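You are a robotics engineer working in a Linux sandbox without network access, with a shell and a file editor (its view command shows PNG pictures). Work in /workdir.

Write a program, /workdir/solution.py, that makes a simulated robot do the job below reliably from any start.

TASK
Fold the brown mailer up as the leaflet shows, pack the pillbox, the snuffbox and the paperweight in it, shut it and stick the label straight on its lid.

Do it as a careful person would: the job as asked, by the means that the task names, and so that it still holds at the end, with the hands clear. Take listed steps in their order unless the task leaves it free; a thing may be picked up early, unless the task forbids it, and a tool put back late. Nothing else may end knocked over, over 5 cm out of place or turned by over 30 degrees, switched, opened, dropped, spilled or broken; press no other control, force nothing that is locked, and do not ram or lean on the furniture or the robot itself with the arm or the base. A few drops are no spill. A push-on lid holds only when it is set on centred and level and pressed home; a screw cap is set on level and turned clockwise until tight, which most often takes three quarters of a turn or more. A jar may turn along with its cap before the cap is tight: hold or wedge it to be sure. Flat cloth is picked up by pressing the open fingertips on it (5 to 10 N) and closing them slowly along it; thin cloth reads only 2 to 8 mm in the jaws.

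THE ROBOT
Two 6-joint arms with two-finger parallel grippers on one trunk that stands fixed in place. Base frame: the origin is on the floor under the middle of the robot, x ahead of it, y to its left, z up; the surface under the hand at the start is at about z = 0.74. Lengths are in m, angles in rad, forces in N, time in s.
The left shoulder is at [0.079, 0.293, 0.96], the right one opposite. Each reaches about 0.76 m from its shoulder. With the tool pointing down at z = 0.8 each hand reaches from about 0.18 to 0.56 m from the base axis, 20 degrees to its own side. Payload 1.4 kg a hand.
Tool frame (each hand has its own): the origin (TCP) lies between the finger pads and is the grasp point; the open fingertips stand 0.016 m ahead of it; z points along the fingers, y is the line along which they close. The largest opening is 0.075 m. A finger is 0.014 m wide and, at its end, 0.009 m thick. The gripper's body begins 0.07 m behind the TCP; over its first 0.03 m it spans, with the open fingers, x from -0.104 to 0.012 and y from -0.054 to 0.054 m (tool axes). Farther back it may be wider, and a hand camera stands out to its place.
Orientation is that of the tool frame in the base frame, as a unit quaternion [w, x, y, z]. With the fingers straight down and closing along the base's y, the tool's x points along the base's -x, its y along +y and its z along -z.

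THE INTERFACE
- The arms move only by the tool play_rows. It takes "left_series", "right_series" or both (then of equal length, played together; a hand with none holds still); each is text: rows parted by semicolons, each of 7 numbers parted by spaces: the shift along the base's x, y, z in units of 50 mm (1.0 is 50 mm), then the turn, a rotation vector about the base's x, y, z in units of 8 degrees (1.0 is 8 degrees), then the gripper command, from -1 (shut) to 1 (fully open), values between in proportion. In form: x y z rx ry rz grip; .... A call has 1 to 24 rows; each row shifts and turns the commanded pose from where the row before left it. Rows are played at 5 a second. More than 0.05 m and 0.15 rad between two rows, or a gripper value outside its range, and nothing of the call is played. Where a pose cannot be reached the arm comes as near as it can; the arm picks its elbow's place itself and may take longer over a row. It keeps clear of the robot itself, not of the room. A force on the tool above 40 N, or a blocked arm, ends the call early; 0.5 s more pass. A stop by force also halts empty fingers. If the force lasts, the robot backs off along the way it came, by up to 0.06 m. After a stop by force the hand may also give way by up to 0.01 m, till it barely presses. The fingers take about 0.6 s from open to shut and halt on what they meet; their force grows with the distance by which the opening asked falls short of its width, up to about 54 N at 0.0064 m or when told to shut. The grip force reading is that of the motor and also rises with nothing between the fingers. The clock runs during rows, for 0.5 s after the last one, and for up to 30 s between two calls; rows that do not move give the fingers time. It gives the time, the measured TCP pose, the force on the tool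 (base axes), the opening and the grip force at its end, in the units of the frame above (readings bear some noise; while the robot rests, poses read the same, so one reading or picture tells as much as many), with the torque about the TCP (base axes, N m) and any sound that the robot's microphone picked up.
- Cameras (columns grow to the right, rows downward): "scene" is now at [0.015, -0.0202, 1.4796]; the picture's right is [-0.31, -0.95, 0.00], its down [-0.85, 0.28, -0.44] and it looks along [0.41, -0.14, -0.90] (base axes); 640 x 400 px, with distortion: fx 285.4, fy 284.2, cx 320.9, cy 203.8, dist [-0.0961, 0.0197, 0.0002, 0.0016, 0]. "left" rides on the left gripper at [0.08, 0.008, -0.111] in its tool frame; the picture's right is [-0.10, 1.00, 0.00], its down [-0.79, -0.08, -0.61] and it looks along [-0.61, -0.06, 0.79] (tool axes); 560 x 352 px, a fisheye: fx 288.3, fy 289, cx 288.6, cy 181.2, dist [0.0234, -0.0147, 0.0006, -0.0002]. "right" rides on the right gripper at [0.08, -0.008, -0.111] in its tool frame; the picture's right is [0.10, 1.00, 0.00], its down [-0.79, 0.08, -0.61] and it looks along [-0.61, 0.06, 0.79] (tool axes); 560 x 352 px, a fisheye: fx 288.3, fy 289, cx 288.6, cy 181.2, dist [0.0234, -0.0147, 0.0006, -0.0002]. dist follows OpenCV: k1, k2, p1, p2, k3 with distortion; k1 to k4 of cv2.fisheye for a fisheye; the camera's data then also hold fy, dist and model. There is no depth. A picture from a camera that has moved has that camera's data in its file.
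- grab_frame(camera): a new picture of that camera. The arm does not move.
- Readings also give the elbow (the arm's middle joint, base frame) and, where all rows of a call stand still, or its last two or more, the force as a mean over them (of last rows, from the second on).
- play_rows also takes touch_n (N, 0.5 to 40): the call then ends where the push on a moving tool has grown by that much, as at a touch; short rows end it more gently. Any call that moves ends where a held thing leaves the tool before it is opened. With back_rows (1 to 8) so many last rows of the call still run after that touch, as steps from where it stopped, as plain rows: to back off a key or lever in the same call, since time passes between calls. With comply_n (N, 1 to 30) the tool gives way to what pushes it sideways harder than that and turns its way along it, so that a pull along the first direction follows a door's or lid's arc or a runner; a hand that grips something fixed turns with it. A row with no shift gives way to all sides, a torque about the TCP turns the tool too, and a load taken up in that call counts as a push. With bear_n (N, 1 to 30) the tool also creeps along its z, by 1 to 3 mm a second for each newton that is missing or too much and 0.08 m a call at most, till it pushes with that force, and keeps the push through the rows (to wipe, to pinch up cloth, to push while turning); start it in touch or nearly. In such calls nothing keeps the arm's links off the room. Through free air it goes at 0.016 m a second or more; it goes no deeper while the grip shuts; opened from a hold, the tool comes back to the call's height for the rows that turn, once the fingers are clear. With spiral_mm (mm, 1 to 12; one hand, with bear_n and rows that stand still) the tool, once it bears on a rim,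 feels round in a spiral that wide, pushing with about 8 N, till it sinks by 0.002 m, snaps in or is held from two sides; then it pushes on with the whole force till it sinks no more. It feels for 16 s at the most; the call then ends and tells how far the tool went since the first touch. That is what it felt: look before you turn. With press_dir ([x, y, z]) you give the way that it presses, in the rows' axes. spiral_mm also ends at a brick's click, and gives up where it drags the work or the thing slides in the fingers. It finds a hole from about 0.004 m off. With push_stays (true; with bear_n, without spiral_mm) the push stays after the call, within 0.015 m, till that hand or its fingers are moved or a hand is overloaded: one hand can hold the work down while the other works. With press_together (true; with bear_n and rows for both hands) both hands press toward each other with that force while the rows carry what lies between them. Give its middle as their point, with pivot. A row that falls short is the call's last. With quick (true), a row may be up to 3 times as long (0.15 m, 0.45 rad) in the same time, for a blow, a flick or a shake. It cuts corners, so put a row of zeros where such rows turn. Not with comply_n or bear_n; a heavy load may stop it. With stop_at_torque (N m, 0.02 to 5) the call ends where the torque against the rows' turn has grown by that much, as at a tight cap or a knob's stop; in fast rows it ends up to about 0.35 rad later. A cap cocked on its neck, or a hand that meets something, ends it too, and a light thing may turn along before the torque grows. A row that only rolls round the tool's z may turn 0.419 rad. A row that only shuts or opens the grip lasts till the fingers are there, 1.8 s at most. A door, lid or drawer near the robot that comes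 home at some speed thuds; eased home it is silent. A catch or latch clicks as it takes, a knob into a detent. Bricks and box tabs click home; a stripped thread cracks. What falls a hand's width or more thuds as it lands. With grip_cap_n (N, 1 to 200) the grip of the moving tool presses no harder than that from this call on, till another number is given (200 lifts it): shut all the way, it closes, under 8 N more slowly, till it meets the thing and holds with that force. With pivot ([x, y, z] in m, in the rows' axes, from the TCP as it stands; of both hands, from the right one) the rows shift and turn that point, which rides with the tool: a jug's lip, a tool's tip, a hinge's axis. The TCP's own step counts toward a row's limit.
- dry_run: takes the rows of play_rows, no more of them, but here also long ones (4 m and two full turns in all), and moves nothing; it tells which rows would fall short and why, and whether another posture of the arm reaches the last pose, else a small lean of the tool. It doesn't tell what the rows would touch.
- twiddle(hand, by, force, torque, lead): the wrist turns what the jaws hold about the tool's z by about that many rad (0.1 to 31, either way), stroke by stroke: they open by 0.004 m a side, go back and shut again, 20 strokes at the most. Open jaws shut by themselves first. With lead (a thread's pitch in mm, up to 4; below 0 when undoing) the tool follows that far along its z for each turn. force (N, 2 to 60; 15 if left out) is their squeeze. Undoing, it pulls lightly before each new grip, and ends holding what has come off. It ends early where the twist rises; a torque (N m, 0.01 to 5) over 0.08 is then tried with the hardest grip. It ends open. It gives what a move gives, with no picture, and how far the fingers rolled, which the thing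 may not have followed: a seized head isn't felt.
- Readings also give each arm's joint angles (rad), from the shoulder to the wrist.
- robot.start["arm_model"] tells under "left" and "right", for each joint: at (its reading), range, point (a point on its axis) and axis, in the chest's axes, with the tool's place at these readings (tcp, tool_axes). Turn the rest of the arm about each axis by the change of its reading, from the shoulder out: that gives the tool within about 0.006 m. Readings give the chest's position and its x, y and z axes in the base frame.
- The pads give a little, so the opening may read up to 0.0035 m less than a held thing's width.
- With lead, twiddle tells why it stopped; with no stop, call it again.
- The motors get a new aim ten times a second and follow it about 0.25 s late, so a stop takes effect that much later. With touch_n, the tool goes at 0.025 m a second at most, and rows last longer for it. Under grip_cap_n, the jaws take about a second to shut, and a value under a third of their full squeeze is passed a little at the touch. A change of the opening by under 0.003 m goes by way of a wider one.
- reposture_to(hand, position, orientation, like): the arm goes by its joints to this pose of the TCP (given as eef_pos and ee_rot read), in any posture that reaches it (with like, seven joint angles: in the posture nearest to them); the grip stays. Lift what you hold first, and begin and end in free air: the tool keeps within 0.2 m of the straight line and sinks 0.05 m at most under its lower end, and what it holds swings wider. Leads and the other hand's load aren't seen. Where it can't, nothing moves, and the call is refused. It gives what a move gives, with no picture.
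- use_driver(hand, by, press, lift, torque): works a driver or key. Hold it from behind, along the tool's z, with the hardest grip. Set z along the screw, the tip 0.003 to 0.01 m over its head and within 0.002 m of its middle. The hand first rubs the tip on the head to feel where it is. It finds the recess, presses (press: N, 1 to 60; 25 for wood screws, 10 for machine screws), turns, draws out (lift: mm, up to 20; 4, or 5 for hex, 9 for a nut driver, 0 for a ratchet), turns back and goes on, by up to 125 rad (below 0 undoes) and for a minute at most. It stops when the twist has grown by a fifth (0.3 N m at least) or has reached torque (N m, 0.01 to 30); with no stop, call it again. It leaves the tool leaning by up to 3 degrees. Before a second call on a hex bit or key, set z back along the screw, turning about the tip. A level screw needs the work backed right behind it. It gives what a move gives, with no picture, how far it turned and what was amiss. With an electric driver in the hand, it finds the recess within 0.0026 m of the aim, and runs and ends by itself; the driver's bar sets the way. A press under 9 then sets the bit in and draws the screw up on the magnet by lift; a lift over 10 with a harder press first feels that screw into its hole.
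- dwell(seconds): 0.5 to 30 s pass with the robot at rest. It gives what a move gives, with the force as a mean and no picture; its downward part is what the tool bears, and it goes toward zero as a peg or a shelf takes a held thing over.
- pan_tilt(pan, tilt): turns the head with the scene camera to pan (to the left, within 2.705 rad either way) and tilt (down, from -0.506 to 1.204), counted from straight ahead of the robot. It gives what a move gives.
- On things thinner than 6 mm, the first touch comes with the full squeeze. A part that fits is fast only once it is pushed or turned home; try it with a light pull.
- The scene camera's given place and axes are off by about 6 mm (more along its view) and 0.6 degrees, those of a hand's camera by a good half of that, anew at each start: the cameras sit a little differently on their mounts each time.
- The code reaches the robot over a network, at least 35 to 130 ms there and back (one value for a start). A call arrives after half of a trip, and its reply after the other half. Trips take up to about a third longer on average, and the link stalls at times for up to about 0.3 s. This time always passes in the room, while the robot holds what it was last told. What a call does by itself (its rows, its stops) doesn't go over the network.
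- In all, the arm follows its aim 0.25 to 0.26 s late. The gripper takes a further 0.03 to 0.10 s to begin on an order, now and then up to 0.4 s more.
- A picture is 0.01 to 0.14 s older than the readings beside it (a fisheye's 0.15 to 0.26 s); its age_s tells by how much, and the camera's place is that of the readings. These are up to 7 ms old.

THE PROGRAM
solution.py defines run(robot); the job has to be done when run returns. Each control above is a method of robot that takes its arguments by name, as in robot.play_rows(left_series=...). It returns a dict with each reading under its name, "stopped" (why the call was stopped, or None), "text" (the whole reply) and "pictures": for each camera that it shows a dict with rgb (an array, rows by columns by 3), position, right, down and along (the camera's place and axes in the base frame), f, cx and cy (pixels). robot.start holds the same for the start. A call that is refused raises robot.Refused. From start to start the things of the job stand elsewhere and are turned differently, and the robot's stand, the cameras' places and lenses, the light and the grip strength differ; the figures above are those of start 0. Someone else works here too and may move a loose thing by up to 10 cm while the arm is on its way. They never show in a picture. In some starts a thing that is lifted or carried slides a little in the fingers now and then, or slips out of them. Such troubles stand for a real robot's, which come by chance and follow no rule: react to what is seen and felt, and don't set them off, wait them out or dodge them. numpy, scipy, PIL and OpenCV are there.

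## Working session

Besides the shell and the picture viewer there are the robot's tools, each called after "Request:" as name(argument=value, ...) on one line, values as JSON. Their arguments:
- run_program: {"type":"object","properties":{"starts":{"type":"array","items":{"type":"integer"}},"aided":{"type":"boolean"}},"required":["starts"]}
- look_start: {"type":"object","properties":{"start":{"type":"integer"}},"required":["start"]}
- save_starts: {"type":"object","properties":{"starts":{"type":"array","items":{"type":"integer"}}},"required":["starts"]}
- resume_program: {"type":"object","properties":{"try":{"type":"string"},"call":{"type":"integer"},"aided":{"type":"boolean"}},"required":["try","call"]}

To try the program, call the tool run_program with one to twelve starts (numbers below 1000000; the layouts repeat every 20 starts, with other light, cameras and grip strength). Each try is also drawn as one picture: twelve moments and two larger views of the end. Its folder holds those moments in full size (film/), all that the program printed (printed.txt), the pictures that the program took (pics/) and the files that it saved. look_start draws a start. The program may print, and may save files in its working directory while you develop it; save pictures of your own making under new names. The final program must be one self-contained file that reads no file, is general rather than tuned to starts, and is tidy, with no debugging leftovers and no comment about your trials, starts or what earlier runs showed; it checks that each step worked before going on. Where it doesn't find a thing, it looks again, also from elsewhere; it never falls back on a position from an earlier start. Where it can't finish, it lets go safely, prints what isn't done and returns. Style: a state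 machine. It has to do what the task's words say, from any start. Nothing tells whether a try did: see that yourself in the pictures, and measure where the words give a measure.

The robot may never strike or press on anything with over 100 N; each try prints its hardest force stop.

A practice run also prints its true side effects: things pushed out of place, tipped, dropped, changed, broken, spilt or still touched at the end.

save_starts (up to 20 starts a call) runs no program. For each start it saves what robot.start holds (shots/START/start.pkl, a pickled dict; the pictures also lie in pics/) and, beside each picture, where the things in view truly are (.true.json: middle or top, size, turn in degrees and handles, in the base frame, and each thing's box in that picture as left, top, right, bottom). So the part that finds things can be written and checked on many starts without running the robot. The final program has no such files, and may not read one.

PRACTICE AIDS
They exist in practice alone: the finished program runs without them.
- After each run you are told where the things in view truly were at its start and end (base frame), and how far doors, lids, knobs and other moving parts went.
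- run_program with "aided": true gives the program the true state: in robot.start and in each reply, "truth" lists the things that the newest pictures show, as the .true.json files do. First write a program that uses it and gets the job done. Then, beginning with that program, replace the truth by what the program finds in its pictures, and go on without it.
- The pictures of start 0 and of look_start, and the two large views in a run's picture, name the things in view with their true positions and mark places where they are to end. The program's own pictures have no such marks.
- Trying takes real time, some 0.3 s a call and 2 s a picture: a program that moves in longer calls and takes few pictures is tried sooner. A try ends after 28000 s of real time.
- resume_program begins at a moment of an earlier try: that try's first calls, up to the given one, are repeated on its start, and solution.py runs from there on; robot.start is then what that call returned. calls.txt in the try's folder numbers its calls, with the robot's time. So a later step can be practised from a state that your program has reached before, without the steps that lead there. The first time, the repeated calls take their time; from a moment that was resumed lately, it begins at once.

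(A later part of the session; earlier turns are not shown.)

```bash
cd /workdir; cat src/a_base.py src/b_rig.py
```

```text
"""Fold a roll-end mailer, pack three things in it, shut it and label it."""
import re
from collections import namedtuple

import cv2
import numpy as np
from scipy.ndimage import gaussian_filter, map_coordinates
from scipy.optimize import least_squares
from scipy.spatial.transform import Rotation

TABLE_Z = 0.74
MM = 0.001
HANDS = ('left', 'right')
SIDE = {'left': 1, 'right': -1}
OTHER = {'left': 'right', 'right': 'left'}
EX, EY, EZ = np.eye(3)


class Failure(Exception):
    """A step that could not be done."""


# ---------------------------------------------------------------- geometry

def unit(v):
    v = np.asarray(v, float)
    return v / np.linalg.norm(v, axis=-1, keepdims=True)


def turn(vector):
    """Rotation matrix of a rotation vector."""
    return cv2.Rodrigues(np.asarray(vector, float))[0]


def turn_vector(matrix):
    return Rotation.from_matrix(matrix).as_rotvec()


def about(axis, degrees):
    return turn(np.asarray(axis, float) * np.radians(degrees))


def sind(degrees):
    return np.sin(np.radians(degrees))


def cosd(degrees):
    return np.cos(np.radians(degrees))


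def wrap(degrees, period=360.0):
    return (degrees + period / 2) % period - period / 2


class Pose:
    """A rigid placement: position p and axes R (columns)."""

    def __init__(self, p=(0, 0, 0), R=np.eye(3)):
        self.p = np.array(p, float)
        self.R = np.array(R, float)

    @classmethod
    def level(cls, x, y, yaw, z=TABLE_Z):
        return cls((x, y, z), about(EZ, yaw))

    @property
    def yaw(self):
        return float(np.degrees(np.arctan2(self.R[1, 0], self.R[0, 0])))

    def __mul__(self, other):
        return Pose(self.p + self.R @ other.p, self.R @ other.R)

    def inverse(self):
        return Pose(-self.R.T @ self.p, self.R.T)

    def apply(self, points):
        return np.asarray(points, float) @ self.R.T + self.p

    def local(self, points):
        return (np.asarray(points, float) - self.p) @ self.R

    def nudged(self, step):
        """Shifted by step[:3] and turned by step[3:], both in the outer axes."""
        return Pose(self.p + step[:3], turn(step[3:6]) @ self.R)

    def shifted(self, shift):
        return Pose(self.p + shift, self.R)

    def step_to(self, other):
        return np.r_[other.p - self.p, turn_vector(other.R @ self.R.T)]


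DOWN = np.diag([-1.0, 1.0, -1.0])


def attitude(yaw=0.0, lean=0.0, towards=0.0):
    """Tool axes: fingers down, turned by yaw, then the hand leaned over towards a bearing."""
    return about((-sind(towards), cosd(towards), 0), lean) @ about(EZ, yaw) @ DOWN


# -------------------------------------------------------------------- arms

JOINTS = [0, 1, 3, 4, 5, 6]
TIP = Pose((0, 0, 0.016))
OPENING = 0.075
LINK_MASS = np.array([1.3, 1.0, 0.5, 0.4, 0.7])
JOINT_FLEX = np.array([0, 0.0005, 0, 0.009, 0.004, 0])
JOINT_PLAY = np.array([0, 0, 0, 0.0011, 0.002, 0.0008])
ERROR_SPREAD = np.r_[[0.015] * 3, [0.015] * 3, 0.02, 0.015, 0.015, 0.07, 0.035, 0.035, [0.001] * 3, [0.005] * 3]


class Arm:
    """One arm's kinematics, as read and as it really is. All poses are those of the fingertips."""

    def __init__(self, hand, start):
        model, chest = start['arm_model'][hand], np.array(start['chest position'])
        self.hand = hand
        self.home = np.array(model['at'])[JOINTS]
        self.limits = np.array(model['range'])[JOINTS]
        self.points = np.array(model['point'])[JOINTS] + chest
        self.axes = unit(np.array(model['axis'])[JOINTS])
        axes = Rotation.from_matrix(np.array(model['tool_axes']).T).as_matrix()
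        self.home_tip = Pose(np.array(model['tcp']) + chest, axes) * TIP
        self.given_mount = self.home_tip.inverse() * picture_pose(start['pictures'][hand])
        self.mount = self.given_mount
        self.errors = np.zeros(len(ERROR_SPREAD))
        self.sightings = []

    def chain(self, q):
        """Tip pose, joint points and joint axes of the ideal arm."""
        R, t = np.eye(3), np.zeros(3)
        points, axes = np.empty((6, 3)), np.empty((6, 3))
        for j in range(6):
            points[j], axes[j] = R @ self.points[j] + t, R @ self.axes[j]
            R = R @ turn(self.axes[j] * (q[j] - self.home[j]))
            t = points[j] - R @ self.points[j]
        return Pose(t, R) * self.home_tip, points, axes

    def read_pose(self, q):
        return self.chain(q)[0]

    def sag(self, q):
        """How far the joints give under the arm's own weight."""
        tip, points, axes = self.chain(q)
        centres = np.vstack([(points[1:-1] + points[2:]) / 2, tip.apply((-0.04, 0, -0.126))])
        torque = np.zeros(6)
        for j in range(1, 6):
            lever = LINK_MASS[j - 1:] @ (centres[j - 1:] - points[j])
            torque[j] = 9.81 * (axes[j, 1] * lever[0] - axes[j, 0] * lever[1])
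        return JOINT_FLEX * torque + JOINT_PLAY * np.tanh(torque / 0.05)

    def true_pose(self, q, errors=None, sag=None):
        e = self.errors if errors is None else errors
        tilt = turn(e[3:6])
        base = Pose(e[:3] + self.points[0] - tilt @ self.points[0], tilt)
        sag = self.sag(q) if sag is None else sag
        return base * self.read_pose(q + e[6:12] + sag) * Pose(e[12:15], turn(e[15:18]))

    def solve(self, goal, q, true=True, margin=0.02):
        """Joint readings that put the tip at the goal, and what is left over (m)."""
        q = np.array(q, float)
        weight = np.array([1, 1, 1, 0.15, 0.15, 0.15])
        for _ in range(40):
            tip, points, axes = self.chain(q)
            miss = (self.true_pose(q) if true else tip).step_to(goal) * weight
            if np.linalg.norm(miss) < 2e-5:
                break
            J = np.vstack([np.cross(axes, tip.p - points).T, 0.15 * axes.T])
            step = np.linalg.solve(J.T @ J + 1e-5 * np.eye(6), J.T @ miss)
            step *= min(1.0, 0.4 / np.abs(step).max())
            q = np.clip(q + step, self.limits[:, 0] + margin, self.limits[:, 1] - margin)
        return q, float(np.linalg.norm(miss))

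    def calibrate(self):
        """Fit the arm's errors to all camera poses that were measured so far."""
        sags = [self.sag(q) for q, _, _ in self.sightings]

        def residuals(errors):
            parts = [errors / ERROR_SPREAD]
            for (q, camera, weight), sag in zip(self.sightings, sags):
                parts.append(weight @ camera.step_to(self.true_pose(q, errors, sag) * self.mount))
            return np.concatenate(parts)

        fit = least_squares(residuals, self.errors, x_scale=ERROR_SPREAD, max_nfev=8)
        self.errors = fit.x
        return np.sqrt(np.mean(fit.fun[len(ERROR_SPREAD):].reshape(-1, 6) ** 2, axis=1))


# ----------------------------------------------------------------- cameras

def picture_pose(picture):
    axes = np.array([picture['right'], picture['down'], picture['along']]).T
    return Pose(picture['position'], Rotation.from_matrix(axes).as_matrix())


class View:
    """A picture with its lens and the pose of its camera."""

    def __init__(self, picture, pose, name):
        self.rgb = np.asarray(picture['rgb'])
        self.height, self.width = self.rgb.shape[:2]
        self.focal = np.array([picture['f'], picture.get('fy', picture['f'])], float)
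        self.centre = np.array([picture['cx'], picture['cy']], float) - 0.5
        self.dist = np.array(picture.get('dist', np.zeros(5)), float)
        self.fisheye = picture.get('model') == 'fisheye'
        self.pose, self.name = pose, name
        self.hidden = np.zeros((self.height, self.width), bool)
        smooth = gaussian_filter(self.rgb.astype(np.float32), (0.5, 0.5, 0))
        self.light = smooth.sum(axis=2) + 12
        self.warmth = smooth[..., 0] - smooth[..., 1]
        self.red = self.warmth / self.light
        self.yellow = (smooth[..., 1] - smooth[..., 2]) / self.light
        self.card = (self.red > 0.025) & (self.red < 0.17) & (self.yellow > 0.03) & (self.yellow < 0.2)
        self.table = (self.red < -0.05) & (self.yellow < 0.13)

    def project(self, points, pose=None):
        X = (pose or self.pose).local(points)
        d = self.dist
        if self.fisheye:
            r = np.hypot(X[..., 0], X[..., 1]) + 1e-12
            angle = np.arctan2(r, X[..., 2])
            a2 = angle * angle
            xy = X[..., :2] * (angle * (1 + a2 * (d[0] + a2 * (d[1] + a2 * (d[2] + a2 * d[3])))) / r)[..., None]
        else:
            z = np.maximum(X[..., 2], 1e-3)
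            a, b = X[..., 0] / z, X[..., 1] / z
            r2 = np.minimum(a * a + b * b, 4)
            k = 1 + r2 * (d[0] + r2 * (d[1] + r2 * d[4]))
            xy = np.stack([a * k + 2 * d[2] * a * b + d[3] * (r2 + 2 * a * a),
                           b * k + d[2] * (r2 + 2 * b * b) + 2 * d[3] * a * b], axis=-1)
        return xy * self.focal + self.centre

    def rays(self, pixels):
        K = np.array([[self.focal[0], 0, self.centre[0]], [0, self.focal[1], self.centre[1]], [0, 0, 1]])
        undistort = cv2.fisheye.undistortPoints if self.fisheye else cv2.undistortPoints
        xy = undistort(np.asarray(pixels, float).reshape(-1, 1, 2), K, self.dist).reshape(-1, 2)
        return unit(np.c_[xy, np.ones(len(xy))]) @ self.pose.R.T

    def on_level(self, pixels, z):
        """Where the rays of these pixels meet the level plane at height z."""
        rays = self.rays(pixels)
        return self.pose.p + rays * ((z - self.pose.p[2]) / rays[:, 2])[:, None]

    def sample(self, image, pixels, outside=0.0):
        return map_coordinates(np.asarray(image, np.float32), [pixels[..., 1], pixels[..., 0]], order=1, cval=outside)

    def normals(self, points, tangents, pose=None):
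        """Pixels of edge points, and the unit normals of their edges in the picture."""
        pixels = self.project(points, pose)
        along = self.project(points + 1e-4 * tangents, pose) - pixels
        along /= np.linalg.norm(along, axis=1, keepdims=True) + 1e-12
        return pixels, np.c_[along[:, 1], -along[:, 0]]


def finger_outline():
    """Points and tangents of the open fingers' outline as a hand's own camera sees it."""
    corner, knee = np.array([5.1, 3.5, 0]), np.array([7.1, 5.6, -21])
    edges = [(corner, knee, np.linspace(0.2, 0.9, 12)),
             (corner * (1, 0, 1), corner, np.linspace(0.35, 0.65, 4)),
             (np.array([-29.4, 0, -34]), np.array([-8, 0, -4]), np.linspace(0, 1, 12))]
    points = np.vstack([a + t[:, None] * (b - a) for a, b, t in edges]) * MM + (0, OPENING / 2, 0)
    tangents = np.vstack([np.tile(unit(b - a), (len(t), 1)) for a, b, t in edges])
    return np.vstack([points, points * (1, -1, 1)]), np.vstack([tangents, tangents * (-1, 1, -1)])


def fit_mount(views, given):
    """The camera's real place on its hand, from where the dark open fingers show in its pictures."""
    view = views[0]
    contrast = np.mean([v.rgb.mean(axis=2) + 2.0 * np.ptp(v.rgb, axis=2) for v in views], axis=0)
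    contrast = gaussian_filter(contrast, 0.6)
    points, tangents = finger_outline()
    _, normals = view.normals(points, tangents, given)

    def score(step):
        pixels = view.project(points, given.nudged(step))
        rise = view.sample(contrast, pixels + 2 * normals) - view.sample(contrast, pixels - 2 * normals)
        return np.clip(rise, -30, 30).sum()

    step = max((np.r_[given.R @ (a, b, c) * MM, 0, 0, 0] for a in np.arange(-9, 9.1, 1)
                for b in np.arange(-9, 9.1, 1.5) for c in np.arange(-15, 15.1, 3)), key=score)
    spread = np.r_[[0.004] * 3, [0.005] * 3]
    for reach in (4, 3, 2):
        pixels, normals = view.normals(points, tangents, given.nudged(step))
        offsets = np.arange(-reach - 1, reach + 1.01, 0.25)
        profile = view.sample(contrast, pixels[:, None] + offsets[:, None] * normals[:, None])
        rise = profile[:, 8:] - profile[:, :-8]
        found = pixels + normals * offsets[rise.argmax(axis=1) + 4][:, None]
        weight = (rise.max(axis=1) > 8) / 0.7
        step = least_squares(
            lambda s: np.r_[((view.project(points, given.nudged(s)) - found) * normals).sum(axis=1) * weight, s / spread],
            step, loss='soft_l1', x_scale=spread).x
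    return given.nudged(step)


# ------------------------------------------------------------------ motion

ROW_TIME = 0.2
ROWS_PER_CALL = 24
JOINT_STIFFNESS = np.array([80, 80, 80, 10, 14, 10.0])
JOINT_DRAG = np.array([0.004, 0.005, 0.004, 0.005, 0.005, 0.004])
MOST_LEAD = 0.22
NO_PUSH = np.zeros(6)

Leg = namedtuple('Leg', 'pose gap push', defaults=(None, None))
Row = namedtuple('Row', 'joints gap push')


class Rig:
    """Moves the two hands through true poses and takes pictures with true camera poses.

    The joints are soft, so a wanted push is turned into a command that lies beyond the wanted place.
    """

    def __init__(self, robot):
        self.robot = robot
        self.reply = robot.start
        self.arms = {hand: Arm(hand, robot.start) for hand in HANDS}
        self.row = {hand: Row(self.arms[hand].home, OPENING, NO_PUSH) for hand in HANDS}
        self.command = {hand: self.arms[hand].home for hand in HANDS}
        self.heading = {hand: np.zeros(6) for hand in HANDS}
        self.scene_error = Pose()

    def joints(self, hand):
        arm = self.arms[hand]
        w, x, y, z = self.reply[hand + '_ee_rot']
        tip = Pose(self.reply[hand + '_eef_pos'], Rotation.from_quat([x, y, z, w]).as_matrix()) * TIP
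        return arm.solve(tip, np.array(self.reply[hand + '_joint angles'])[JOINTS], true=False, margin=-0.1)[0]

    def tip(self, hand):
        """Where the fingertips are."""
        return self.arms[hand].true_pose(self.joints(hand))

    def aimed(self, hand):
        """Where the fingertips are meant to be."""
        return self.arms[hand].true_pose(self.row[hand].joints)

    def opening(self, hand):
        return self.reply[hand + '_finger_gap']

    def line(self, hand, legs, speed=0.08, spin=35.0, after=None, least=1):
        """Rows along straight legs, each a Pose or a Leg."""
        arm, last, rows = self.arms[hand], after or self.row[hand], []
        here = arm.true_pose(last.joints)
        for leg in legs:
            goal, gap, push = leg if isinstance(leg, Leg) else Leg(leg)
            goal = goal or here
            gap = last.gap if gap is None else gap
            push = last.push if push is None else np.asarray(push, float)
            step, q = here.step_to(goal), last.joints
            seconds = max(np.linalg.norm(step[:3]) / speed, np.degrees(np.linalg.norm(step[3:])) / spin,
                          np.linalg.norm(push[:3] - last.push[:3]) / 20)
            count = max(least, int(np.ceil(seconds / ROW_TIME - 1e-6)))
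            for share in np.arange(1, count + 1) / count:
                q, miss = arm.solve(here.nudged(step * share), q)
                if miss > 0.002:
                    raise Failure(f'the {hand} hand cannot reach {goal.p.round(3)}')
                rows.append(Row(q, last.gap + (gap - last.gap) * share, last.push + (push - last.push) * share))
            here, last = goal, rows[-1]
        return rows

    def together(self, legs, speed=0.08):
        """Rows for {hand: legs} in which the hands end each leg at the same time."""
        rows = {hand: [self.row[hand]] for hand in legs}
        for pair in zip(*legs.values()):
            count = max(len(self.line(hand, [leg], speed, after=rows[hand][-1])) for hand, leg in zip(legs, pair))
            for hand, leg in zip(legs, pair):
                rows[hand] += self.line(hand, [leg], speed, after=rows[hand][-1], least=count)
        return {hand: rows[hand][1:] for hand in legs}

    def swing(self, hand, goal, gap=None, after=None):
        """Rows that take the hand to the goal by turning all joints evenly."""
        arm, before = self.arms[hand], after or self.row[hand]
        first = before.joints
        last, miss = arm.solve(goal, first)
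        if miss > 0.002:
            last, miss = arm.solve(goal, arm.home)
        if miss > 0.002:
            raise Failure(f'the {hand} hand cannot reach {goal.p.round(3)}')
        poses = [arm.read_pose(first + (last - first) * t) for t in np.linspace(0, 1, 9)]
        steps = np.array([a.step_to(b) for a, b in zip(poses, poses[1:])]) * 8
        count = int(max(np.linalg.norm(steps[:, :3], axis=1).max() / 0.035,
                        np.linalg.norm(steps[:, 3:], axis=1).max() / 0.12)) + 1
        gap = before.gap if gap is None else gap
        return [Row(first + (last - first) * k / count, gap, NO_PUSH) for k in range(1, count + 1)]

    def steps(self, hand, rows):
        """The joint commands for the rows, and the steps of the tool pose and gripper commands that give them."""
        arm, commands, steps = self.arms[hand], [], []
        for row in rows:
            tip, points, axes = arm.chain(row.joints)
            self.heading[hand] = np.clip(self.heading[hand] + (row.joints - self.row[hand].joints) / 0.003, -1, 1)
            lead = np.c_[np.cross(axes, tip.p - points), axes] @ row.push / JOINT_STIFFNESS
            command = row.joints + lead / max(1.0, np.abs(lead).max() / MOST_LEAD) + self.heading[hand] * JOINT_DRAG
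            here, there = (arm.read_pose(q) * TIP.inverse() for q in (self.command[hand], command))
            steps.append(np.r_[here.step_to(there), np.clip(2 * row.gap / OPENING - 1, -1, 1)])
            commands.append(command)
            self.row[hand], self.command[hand] = row, command
        return commands, steps

    def play(self, rows, **options):
        """Play {hand: rows} together. Tells whether all of them were played."""
        length = max(len(r) for r in rows.values())
        rows = {hand: r + [r[-1]] * (length - len(r)) for hand, r in rows.items()}
        commands, steps = zip(*(self.steps(hand, r) for hand, r in rows.items()))
        steps = np.array(steps)
        size = np.maximum(np.linalg.norm(steps[..., :3], axis=2) / 0.048, np.linalg.norm(steps[..., 3:6], axis=2) / 0.145)
        parts = size.max(axis=0).astype(int) + 1
        steps[..., :6] /= parts[:, None] * np.repeat([0.05, np.radians(8)], 3)
        steps, source = np.repeat(steps, parts, axis=1), np.repeat(np.arange(length), parts)
        for first in range(0, steps.shape[1], ROWS_PER_CALL):
            series = {hand + '_series': '; '.join(' '.join(f'{n:.5f}' for n in step) for step in part)
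                      for hand, part in zip(rows, steps[:, first:first + ROWS_PER_CALL])}
            self.reply = self.robot.play_rows(**series, **options)
            short = re.search(r'out of reach.*?row (\d+)', self.reply['text'])
            if self.reply['stopped']:
                for hand in rows:
                    self.command[hand] = self.joints(hand)
                    self.row[hand] = Row(self.command[hand], self.row[hand].gap, NO_PUSH)
                return False
            if short:
                last = source[first + int(short.group(1)) - 1]
                for hand, command in zip(rows, commands):
                    self.row[hand], self.command[hand] = rows[hand][last], command[last]
                return False
        return True

    def move(self, hand, legs, speed=0.08, spin=35.0, **options):
        return self.play({hand: self.line(hand, legs, speed, spin)}, **options)

    def grip(self, hand, gap, **options):
        return self.play({hand: [self.row[hand]._replace(gap=gap)]}, **options)

    def look(self, camera):
        picture = self.robot.grab_frame(camera=camera)['pictures'][camera]
        given = picture_pose(picture)
        if camera == 'scene':
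            return View(picture, given * self.scene_error, camera)
        arm = self.arms[camera]
        q = arm.solve(given * arm.given_mount.inverse(), self.joints(camera), true=False, margin=-0.1)[0]
        view = View(picture, arm.true_pose(q) * arm.mount, camera)
        view.joints = q
        return view
```

```bash
cd /workdir; cat src/c0_model.py src/c_blank.py src/d_calib.py src/e_moves.py
```

```text
# -------------------------------------------------------------- the mailer

# The mailer's frame lies under the middle of its floor: u towards the lid, v to the left, z up.
CARD = 2.8
WALL_U, LID_U, TUCK_U = 51.5, 106.1, 206.1
EAR_V, WING_V, OUTER_V, TOP_V, INNER_V, TIP_V = 94.9, 87.0, 98.4, 153.3, 160.1, 213.9

Panel = namedtuple('Panel', 'parent hinge axis outline')


def make_panels():
    """Each panel as it lies in the flat blank (mm); a positive angle folds it up."""
    def mirrored(half):
        return half + [(u, -v) for u, v in half[::-1]]

    panels = {
        'floor': (None, (0, 0), EX, mirrored([(WALL_U, OUTER_V), (-WALL_U, OUTER_V)])),
        'front': ('floor', (-WALL_U, 0), EY, mirrored([(-WALL_U, EAR_V), (-106.7, EAR_V)])),
        'back': ('floor', (WALL_U, 0), -EY, mirrored([(LID_U, EAR_V), (WALL_U, EAR_V)])),
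        'lid': ('back', (LID_U, 0), -EY, mirrored([(TUCK_U, WING_V), (LID_U, WING_V)])),
        'tuck': ('lid', (TUCK_U, 0), -EY, mirrored([(256.2, 61), (250, 77), (235, 82.9), (TUCK_U, 82.9)]))}
    ear = [(104.5, EAR_V), (103.6, 118.7), (88.6, 142.9), (55, 142.9), (55, EAR_V)]
    sided = {
        'front ear': ('front', EAR_V, [(-u, v) for u, v in ear[::-1]]),
        'back ear': ('back', EAR_V, ear),
        'wing': ('lid', WING_V, [(200, WING_V), (184.5, 133.6), (152.3, 133.6), (132.4, 121.2), (116, 105), (108.5, WING_V)]),
        'outer': ('floor', OUTER_V, [(52.9, OUTER_V), (52.9, TOP_V), (-52.9, TOP_V), (-52.9, OUTER_V)]),
        'top': ('outer', TOP_V, [(49, TOP_V), (49, INNER_V), (-49, INNER_V), (-49, TOP_V)]),
        'inner': ('top', INNER_V, [(48.9, INNER_V), (46.3, TIP_V), (-46.3, TIP_V), (-48.9, INNER_V)])}
    for hand, side in SIDE.items():
        for name, (parent, hinge, outline) in sided.items():
            parent = f'{hand} {parent}' if parent in sided else parent
            panels[f'{hand} {name}'] = (parent, (0, side * hinge), side * EX, [(u, side * v) for u, v in outline[::side]])
    return {name: Panel(parent, np.r_[hinge, CARD / 2] * MM, axis, np.c_[outline, [CARD / 2] * len(outline)] * MM)
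            for name, (parent, hinge, axis, outline) in panels.items()}


PANELS = make_panels()


def panel_poses(box, angles):
    """For each panel, the placement that takes it from the flat blank to where it is."""
    poses = {None: box}
    for name, panel in PANELS.items():
        R = about(panel.axis, angles.get(name, 0.0))
        poses[name] = poses[panel.parent] * Pose(panel.hinge - R @ panel.hinge, R)
    del poses[None]
    return poses


# ---------------------------------------------------------- the flat blank


BLANK_EDGES = [[(256.2, 0), (256.2, 61)], [(235, 82.9), (211, 82.9)],
               [(198.9, 91), (184.5, 133.6), (152.3, 133.6), (132.4, 121.2)],
               [(104.5, 99), (103.6, 118.7), (88.6, 142.9), (58, 142.9)],
               [(48.9, 158), (46.3, 213.9), (13, 213.9)], [(-13, 213.9), (-46.3, 213.9), (-48.9, 158)],
               [(-58, 142.9), (-88.6, 142.9), (-103.6, 118.7), (-104.5, 99)], [(-106.7, 93), (-106.7, 13)]]
BLANK_HALF = [(256, 68), (242, 83), (207, 85), (199, 88), (184, 134), (152, 134), (108, 96), (104, 119), (89, 143),
              (53, 143), (49, 154), (46, 214), (-46, 214), (-49, 154), (-53, 143), (-89, 143), (-104, 119), (-107, 95)]
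BLANK_SHAPE = np.array(BLANK_HALF + [(u, -v) for u, v in BLANK_HALF[::-1]]) * MM


def blank_outline():
    """Points along the blank's cut edges, with their outward directions."""
    points, outward = [], []
    for chain in BLANK_EDGES:
        chain = np.array(chain, float)
        for a, b in zip(chain, chain[1:]):
            count, along = int(np.linalg.norm(b - a) / 4), unit(b - a)
            for t in (np.arange(count) + 0.5) / count:
                u, v = a + t * (b - a)
                points += [(u, v, 0), (u, -v, 0)]
                outward += [(along[1], -along[0], 0), (along[1], along[0], 0)]
    return np.array(points) * MM, np.array(outward)


def search_blank(view, around, reach, yaws):
    """The level pose near `around` at which the blank's shape fits the picture best, and how well."""
    cell, half = 0.003, 0.29
    size = int(2 * half / cell)
    ticks = np.arange(-reach - half, reach + half, cell)
    grid = np.stack([*np.meshgrid(around.p[0] + ticks, around.p[1] + ticks), np.full((len(ticks),) * 2, TABLE_Z)], -1)
    evidence = view.sample(view.card * 1.0 - view.table, view.project(grid))
    best = (-np.inf, None)
    for yaw in yaws:
        shape = np.zeros((size, size), np.uint8)
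        corners = (BLANK_SHAPE @ about(EZ, yaw)[:2, :2].T + half) / cell
        cv2.fillPoly(shape, [np.round(corners * 8).astype(np.int32)], 1, shift=3)
        rim = cv2.dilate(shape, np.ones((17, 17), np.uint8))
        scores = cv2.matchTemplate(evidence, 2.0 * shape.astype(np.float32) - rim, cv2.TM_CCORR) / rim.sum()
        _, score, _, (column, row) = cv2.minMaxLoc(scores)
        if score > best[0]:
            best = score, Pose.level(around.p[0] - reach + column * cell, around.p[1] - reach + row * cell, yaw)
    return best[1], best[0]


def card_edges(view, pixels, normals, reach):
    """Along each normal, the offset at which card gives way to table, and whether it does."""
    offsets = np.arange(-reach - 4, reach + 4.1, 0.5)
    spots = pixels[:, None] + offsets[:, None] * normals[:, None]
    warmth, red = view.sample(view.warmth, spots, np.nan), view.sample(view.red, spots, np.nan)
    fits = (red[:, :-12] > 0.025) & (red[:, :-12] < 0.17) & (red[:, 12:] < -0.05)
    strength = np.where(fits, warmth[:, 4:-8] - warmth[:, 8:-4] - 0.3 * np.abs(offsets[6:-6]), -np.inf)
    first = np.nan_to_num(strength, nan=-np.inf).argmax(axis=1)
    window = np.take_along_axis(warmth, first[:, None] + np.arange(13), axis=1)
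    share = (window - window[:, -1:]) / np.maximum(window[:, :1] - window[:, -1:], 1)
    found = offsets[first] + 0.5 * (share.sum(axis=1) - 0.5)
    return found, fits.any(axis=1) & np.isfinite(found)


def camera_from_blank(view, blank, camera, reaches=(12, 8, 5, 3, 3), spread=(0.02, 0.06)):
    """The camera's pose by the flat blank's outline, with the weight matrix of that measure."""
    points, outward = blank_outline()
    points, outward = blank.apply(points), outward @ blank.R.T
    facing = ((camera.p - points) * outward).sum(axis=1) > 0
    points[:, 2] += np.where(facing, 0.5 * MM, 2.1 * MM)
    step, spread = np.zeros(6), np.repeat(spread, 3)
    for reach in reaches:
        pose = camera.nudged(step)
        pixels, normals = view.normals(points, np.cross(outward, EZ), pose)
        normals *= np.sign(((view.project(points + MM * outward, pose) - pixels) * normals).sum(axis=1))[:, None]
        offsets, seen = card_edges(view, pixels, normals, reach)
        if seen.sum() < 70:
            return None, None
        found = (pixels + offsets[:, None] * normals)[seen]

        def residuals(s):
            misses = ((view.project(points[seen], camera.nudged(s)) - found) * normals[seen]).sum(axis=1)
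            return np.r_[misses, s / spread * 0.5]

        fit = least_squares(residuals, step, loss='cauchy', f_scale=reach / 6, x_scale=spread)
        step = fit.x
    if np.median(np.abs(fit.fun[:-6])) > 0.4:
        return None, None
    doubt = np.linalg.inv(fit.jac.T @ fit.jac / 0.25) + np.diag([0.0005] * 3 + [0.001] * 3) ** 2
    return camera.nudged(step), np.linalg.cholesky(np.linalg.inv(doubt)).T


# ------------------------------------------------------------- calibration

PARK = {'left': Pose((0.24, 0.40, 0.97), DOWN), 'right': Pose((0.24, -0.40, 0.97), DOWN)}
CALIBRATION_VIEWS = [(0, 0, 0, 0.30), (45, 25, -90, 0.27), (90, 0, 0, 0.29), (70, 30, 180, 0.25),
                     (0, 30, -90, 0.25), (-60, 30, -120, 0.26), (-70, 10, -90, 0.28), (20, 15, 150, 0.27)]


def looking_at(hand, target, yaw, lean, towards, distance):
    """The tip pose that has the target in its camera's view; angles are given for the right hand."""
    R = attitude(-SIDE[hand] * yaw, lean, -SIDE[hand] * towards)
    return Pose(target - R @ (np.array([-0.42, 0, 0.907]) * distance + (0.08, 0, -0.127)), R)


def calibrate_hand(rig, hand, blank):
    arm, views = rig.arms[hand], []
    target = blank.apply((0.05, 0.04 * SIDE[hand], 0))
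    target[0] = max(target[0], 0.35)
    for spec in CALIBRATION_VIEWS:
        pose = looking_at(hand, target, *spec)
        pose.p[0] = max(pose.p[0], 0.28)
        rig.play({hand: rig.swing(hand, pose, OPENING)})
        rig.grip(hand, OPENING)
        view = rig.look(hand)
        views.append(view)
        seen, _ = search_blank(view, blank, 0.045, blank.yaw + np.arange(-8, 9, 2))
        camera, weight = camera_from_blank(view, blank, blank * seen.inverse() * view.pose)
        if camera is not None:
            print(hand,spec,view.pose.step_to(camera)*1000)
            arm.sightings.append((view.joints, camera, weight))
            arm.calibrate()
    arm.mount = fit_mount(views, arm.given_mount)
    print(arm.given_mount.step_to(arm.mount)*1000, arm.calibrate(), arm.errors*1000)


# ------------------------------------------------------------ basic moves

class Side:
    """The mailer's frame as one hand sees it, in mm: u towards the lid, w out to that hand's side, z up.

    An attitude is (yaw, lean along u, lean along w), in degrees; yaw 90 has the hand's camera outwards.
    A fourth angle, if given, pitches the hand so placed towards the lid.
    """

    def __init__(self, box, hand):
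        self.box, self.hand, self.sign = box, hand, SIDE[hand]

    def pose(self, point, att):
        yaw, ahead, out, pitch = (*att, 0)[:4]
        axes = attitude(-self.sign * yaw, np.hypot(ahead, out), np.degrees(np.arctan2(self.sign * out, ahead)))
        return self.box * Pose(np.multiply(point, (MM, self.sign * MM, MM)), about(EY, pitch) @ axes)

    def vector(self, parts):
        return self.box.R @ np.multiply(parts, (1, self.sign, 1))

    def wrench(self, push, lever=(0, 0, 0)):
        """Force and torque at the tip point for a push that acts `lever` away from it."""
        return np.r_[self.vector(push), np.cross(self.vector(lever) * MM, self.vector(push))]

    def leg(self, point, att, push=(0, 0, 0), gap=None):
        return Leg(self.pose(point, att), None if gap is None else gap * MM, self.wrench(push))

    def reach(self, att, direction):
        """How far the shut, rounded fingertips stand out from the tip point in this direction."""
        x, y, z = self.pose((0, 0, 0), att).R.T @ self.vector(direction)
        return 2 * abs(x) + 4.5 * abs(y) + 3 * (1 - z)

    def local(self, point):
        return self.box.local(point) * (1, self.sign, 1) / MM


def tilted(yaw, lean):
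    """The attitude of a hand that leans towards its camera, so that its two fingertips stay level."""
    return yaw, -lean * cosd(yaw), lean * sind(yaw)


def hold_down(rig, side, point, att, force=24.0, gap=0, height=70):
    """Press on the card with the fingertips."""
    point = np.array(point, float)
    rows = rig.swing(side.hand, side.pose(point + height * EZ, att), gap * MM)
    rows += rig.line(side.hand, [side.leg(point + 12 * EZ, att)], after=rows[-1])
    rows += rig.line(side.hand, [side.leg(point, att), side.leg(point, att, -force * EZ)], 0.04, after=rows[-1])
    return rig.play({side.hand: rows})


def let_up(rig, hand, shift):
    """Rows that take the push off and draw the hand back."""
    return rig.line(hand, [Leg(None, push=NO_PUSH), rig.aimed(hand).shifted(shift)], 0.12)


def stroke(rig, hand, legs, speed=0.06, spin=35.0):
    """Move one hand through legs while the other, if it holds the card down, takes up its sideways push."""
    rows = {hand: rig.line(hand, legs, speed, spin)}
    holder = rig.row[OTHER[hand]]
    if holder.push[2] < -5:
        lever = rig.aimed(hand).p - rig.aimed(OTHER[hand]).p
        rows[OTHER[hand]] = [holder._replace(push=np.r_[-0.25 * row.push[:2], holder.push[2:5], -0.4 * np.cross(lever, row.push[:3])[2]])
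                             for row in rows[hand]]
    return rig.play(rows)


def slide(rig, box, goal, u, w):
    """Clamp the flat card by two opposite edges between the hands and slide it to the goal."""
    att, step, legs = (8, 0, 8), box.step_to(goal), {}
    count = 1 + int(abs(step[5]) / 0.15)
    for hand in HANDS:
        way = [Side(box.nudged(step * k / count), hand) for k in range(count + 1)]
        first, last = way[0], way[-1]
        clamps = [side.leg((u, w + 5, -1), att, (0, -5, -1.5)) for side in way]
        rubs = [np.r_[1.5 * unit(b.pose.p - a.pose.p + 1e-9), 0, 0, 0] for a, b in zip(clamps, clamps[1:])]
        legs[hand] = [first.leg((u, w + 15, 10), att), first.leg((u, w + 13, -1), att, -1.5 * EZ), clamps[0]]
        legs[hand] += [clamp._replace(push=clamp.push + rub) for clamp, rub in zip(clamps, rubs[:1] + rubs)]
        legs[hand] += [clamps[-1], last.leg((u, w + 8, 0), att), last.leg((u, w + 18, 4), att), last.leg((u, w + 20, 60), att)]
    rig.play({hand: rig.swing(hand, Side(box, hand).pose((u, w + 15, 70), att), 0) for hand in HANDS})
    return rig.play(rig.together(legs, 0.05))


def shove(rig, box, goal):
    """Push the card away from the robot by the foot of its raised back wall."""
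    att, first, last = (90, -38, 10), Side(box, 'right'), Side(goal, 'right')
    foot = np.array([WALL_U - first.reach(att, EX), 0, 14])
    rows = rig.swing('right', first.pose(foot + (-50, 20, 70), att), 0)
    rows += rig.line('right', [first.pose(foot - 12 * EX, att)], after=rows[-1])
    rows += rig.line('right', [first.pose(foot, att), last.pose(foot, att)], 0.04, after=rows[-1])
    rows += rig.line('right', [last.pose(foot + (-50, 20, 70), att)], after=rows[-1])
    return rig.play({'right': rows})
```

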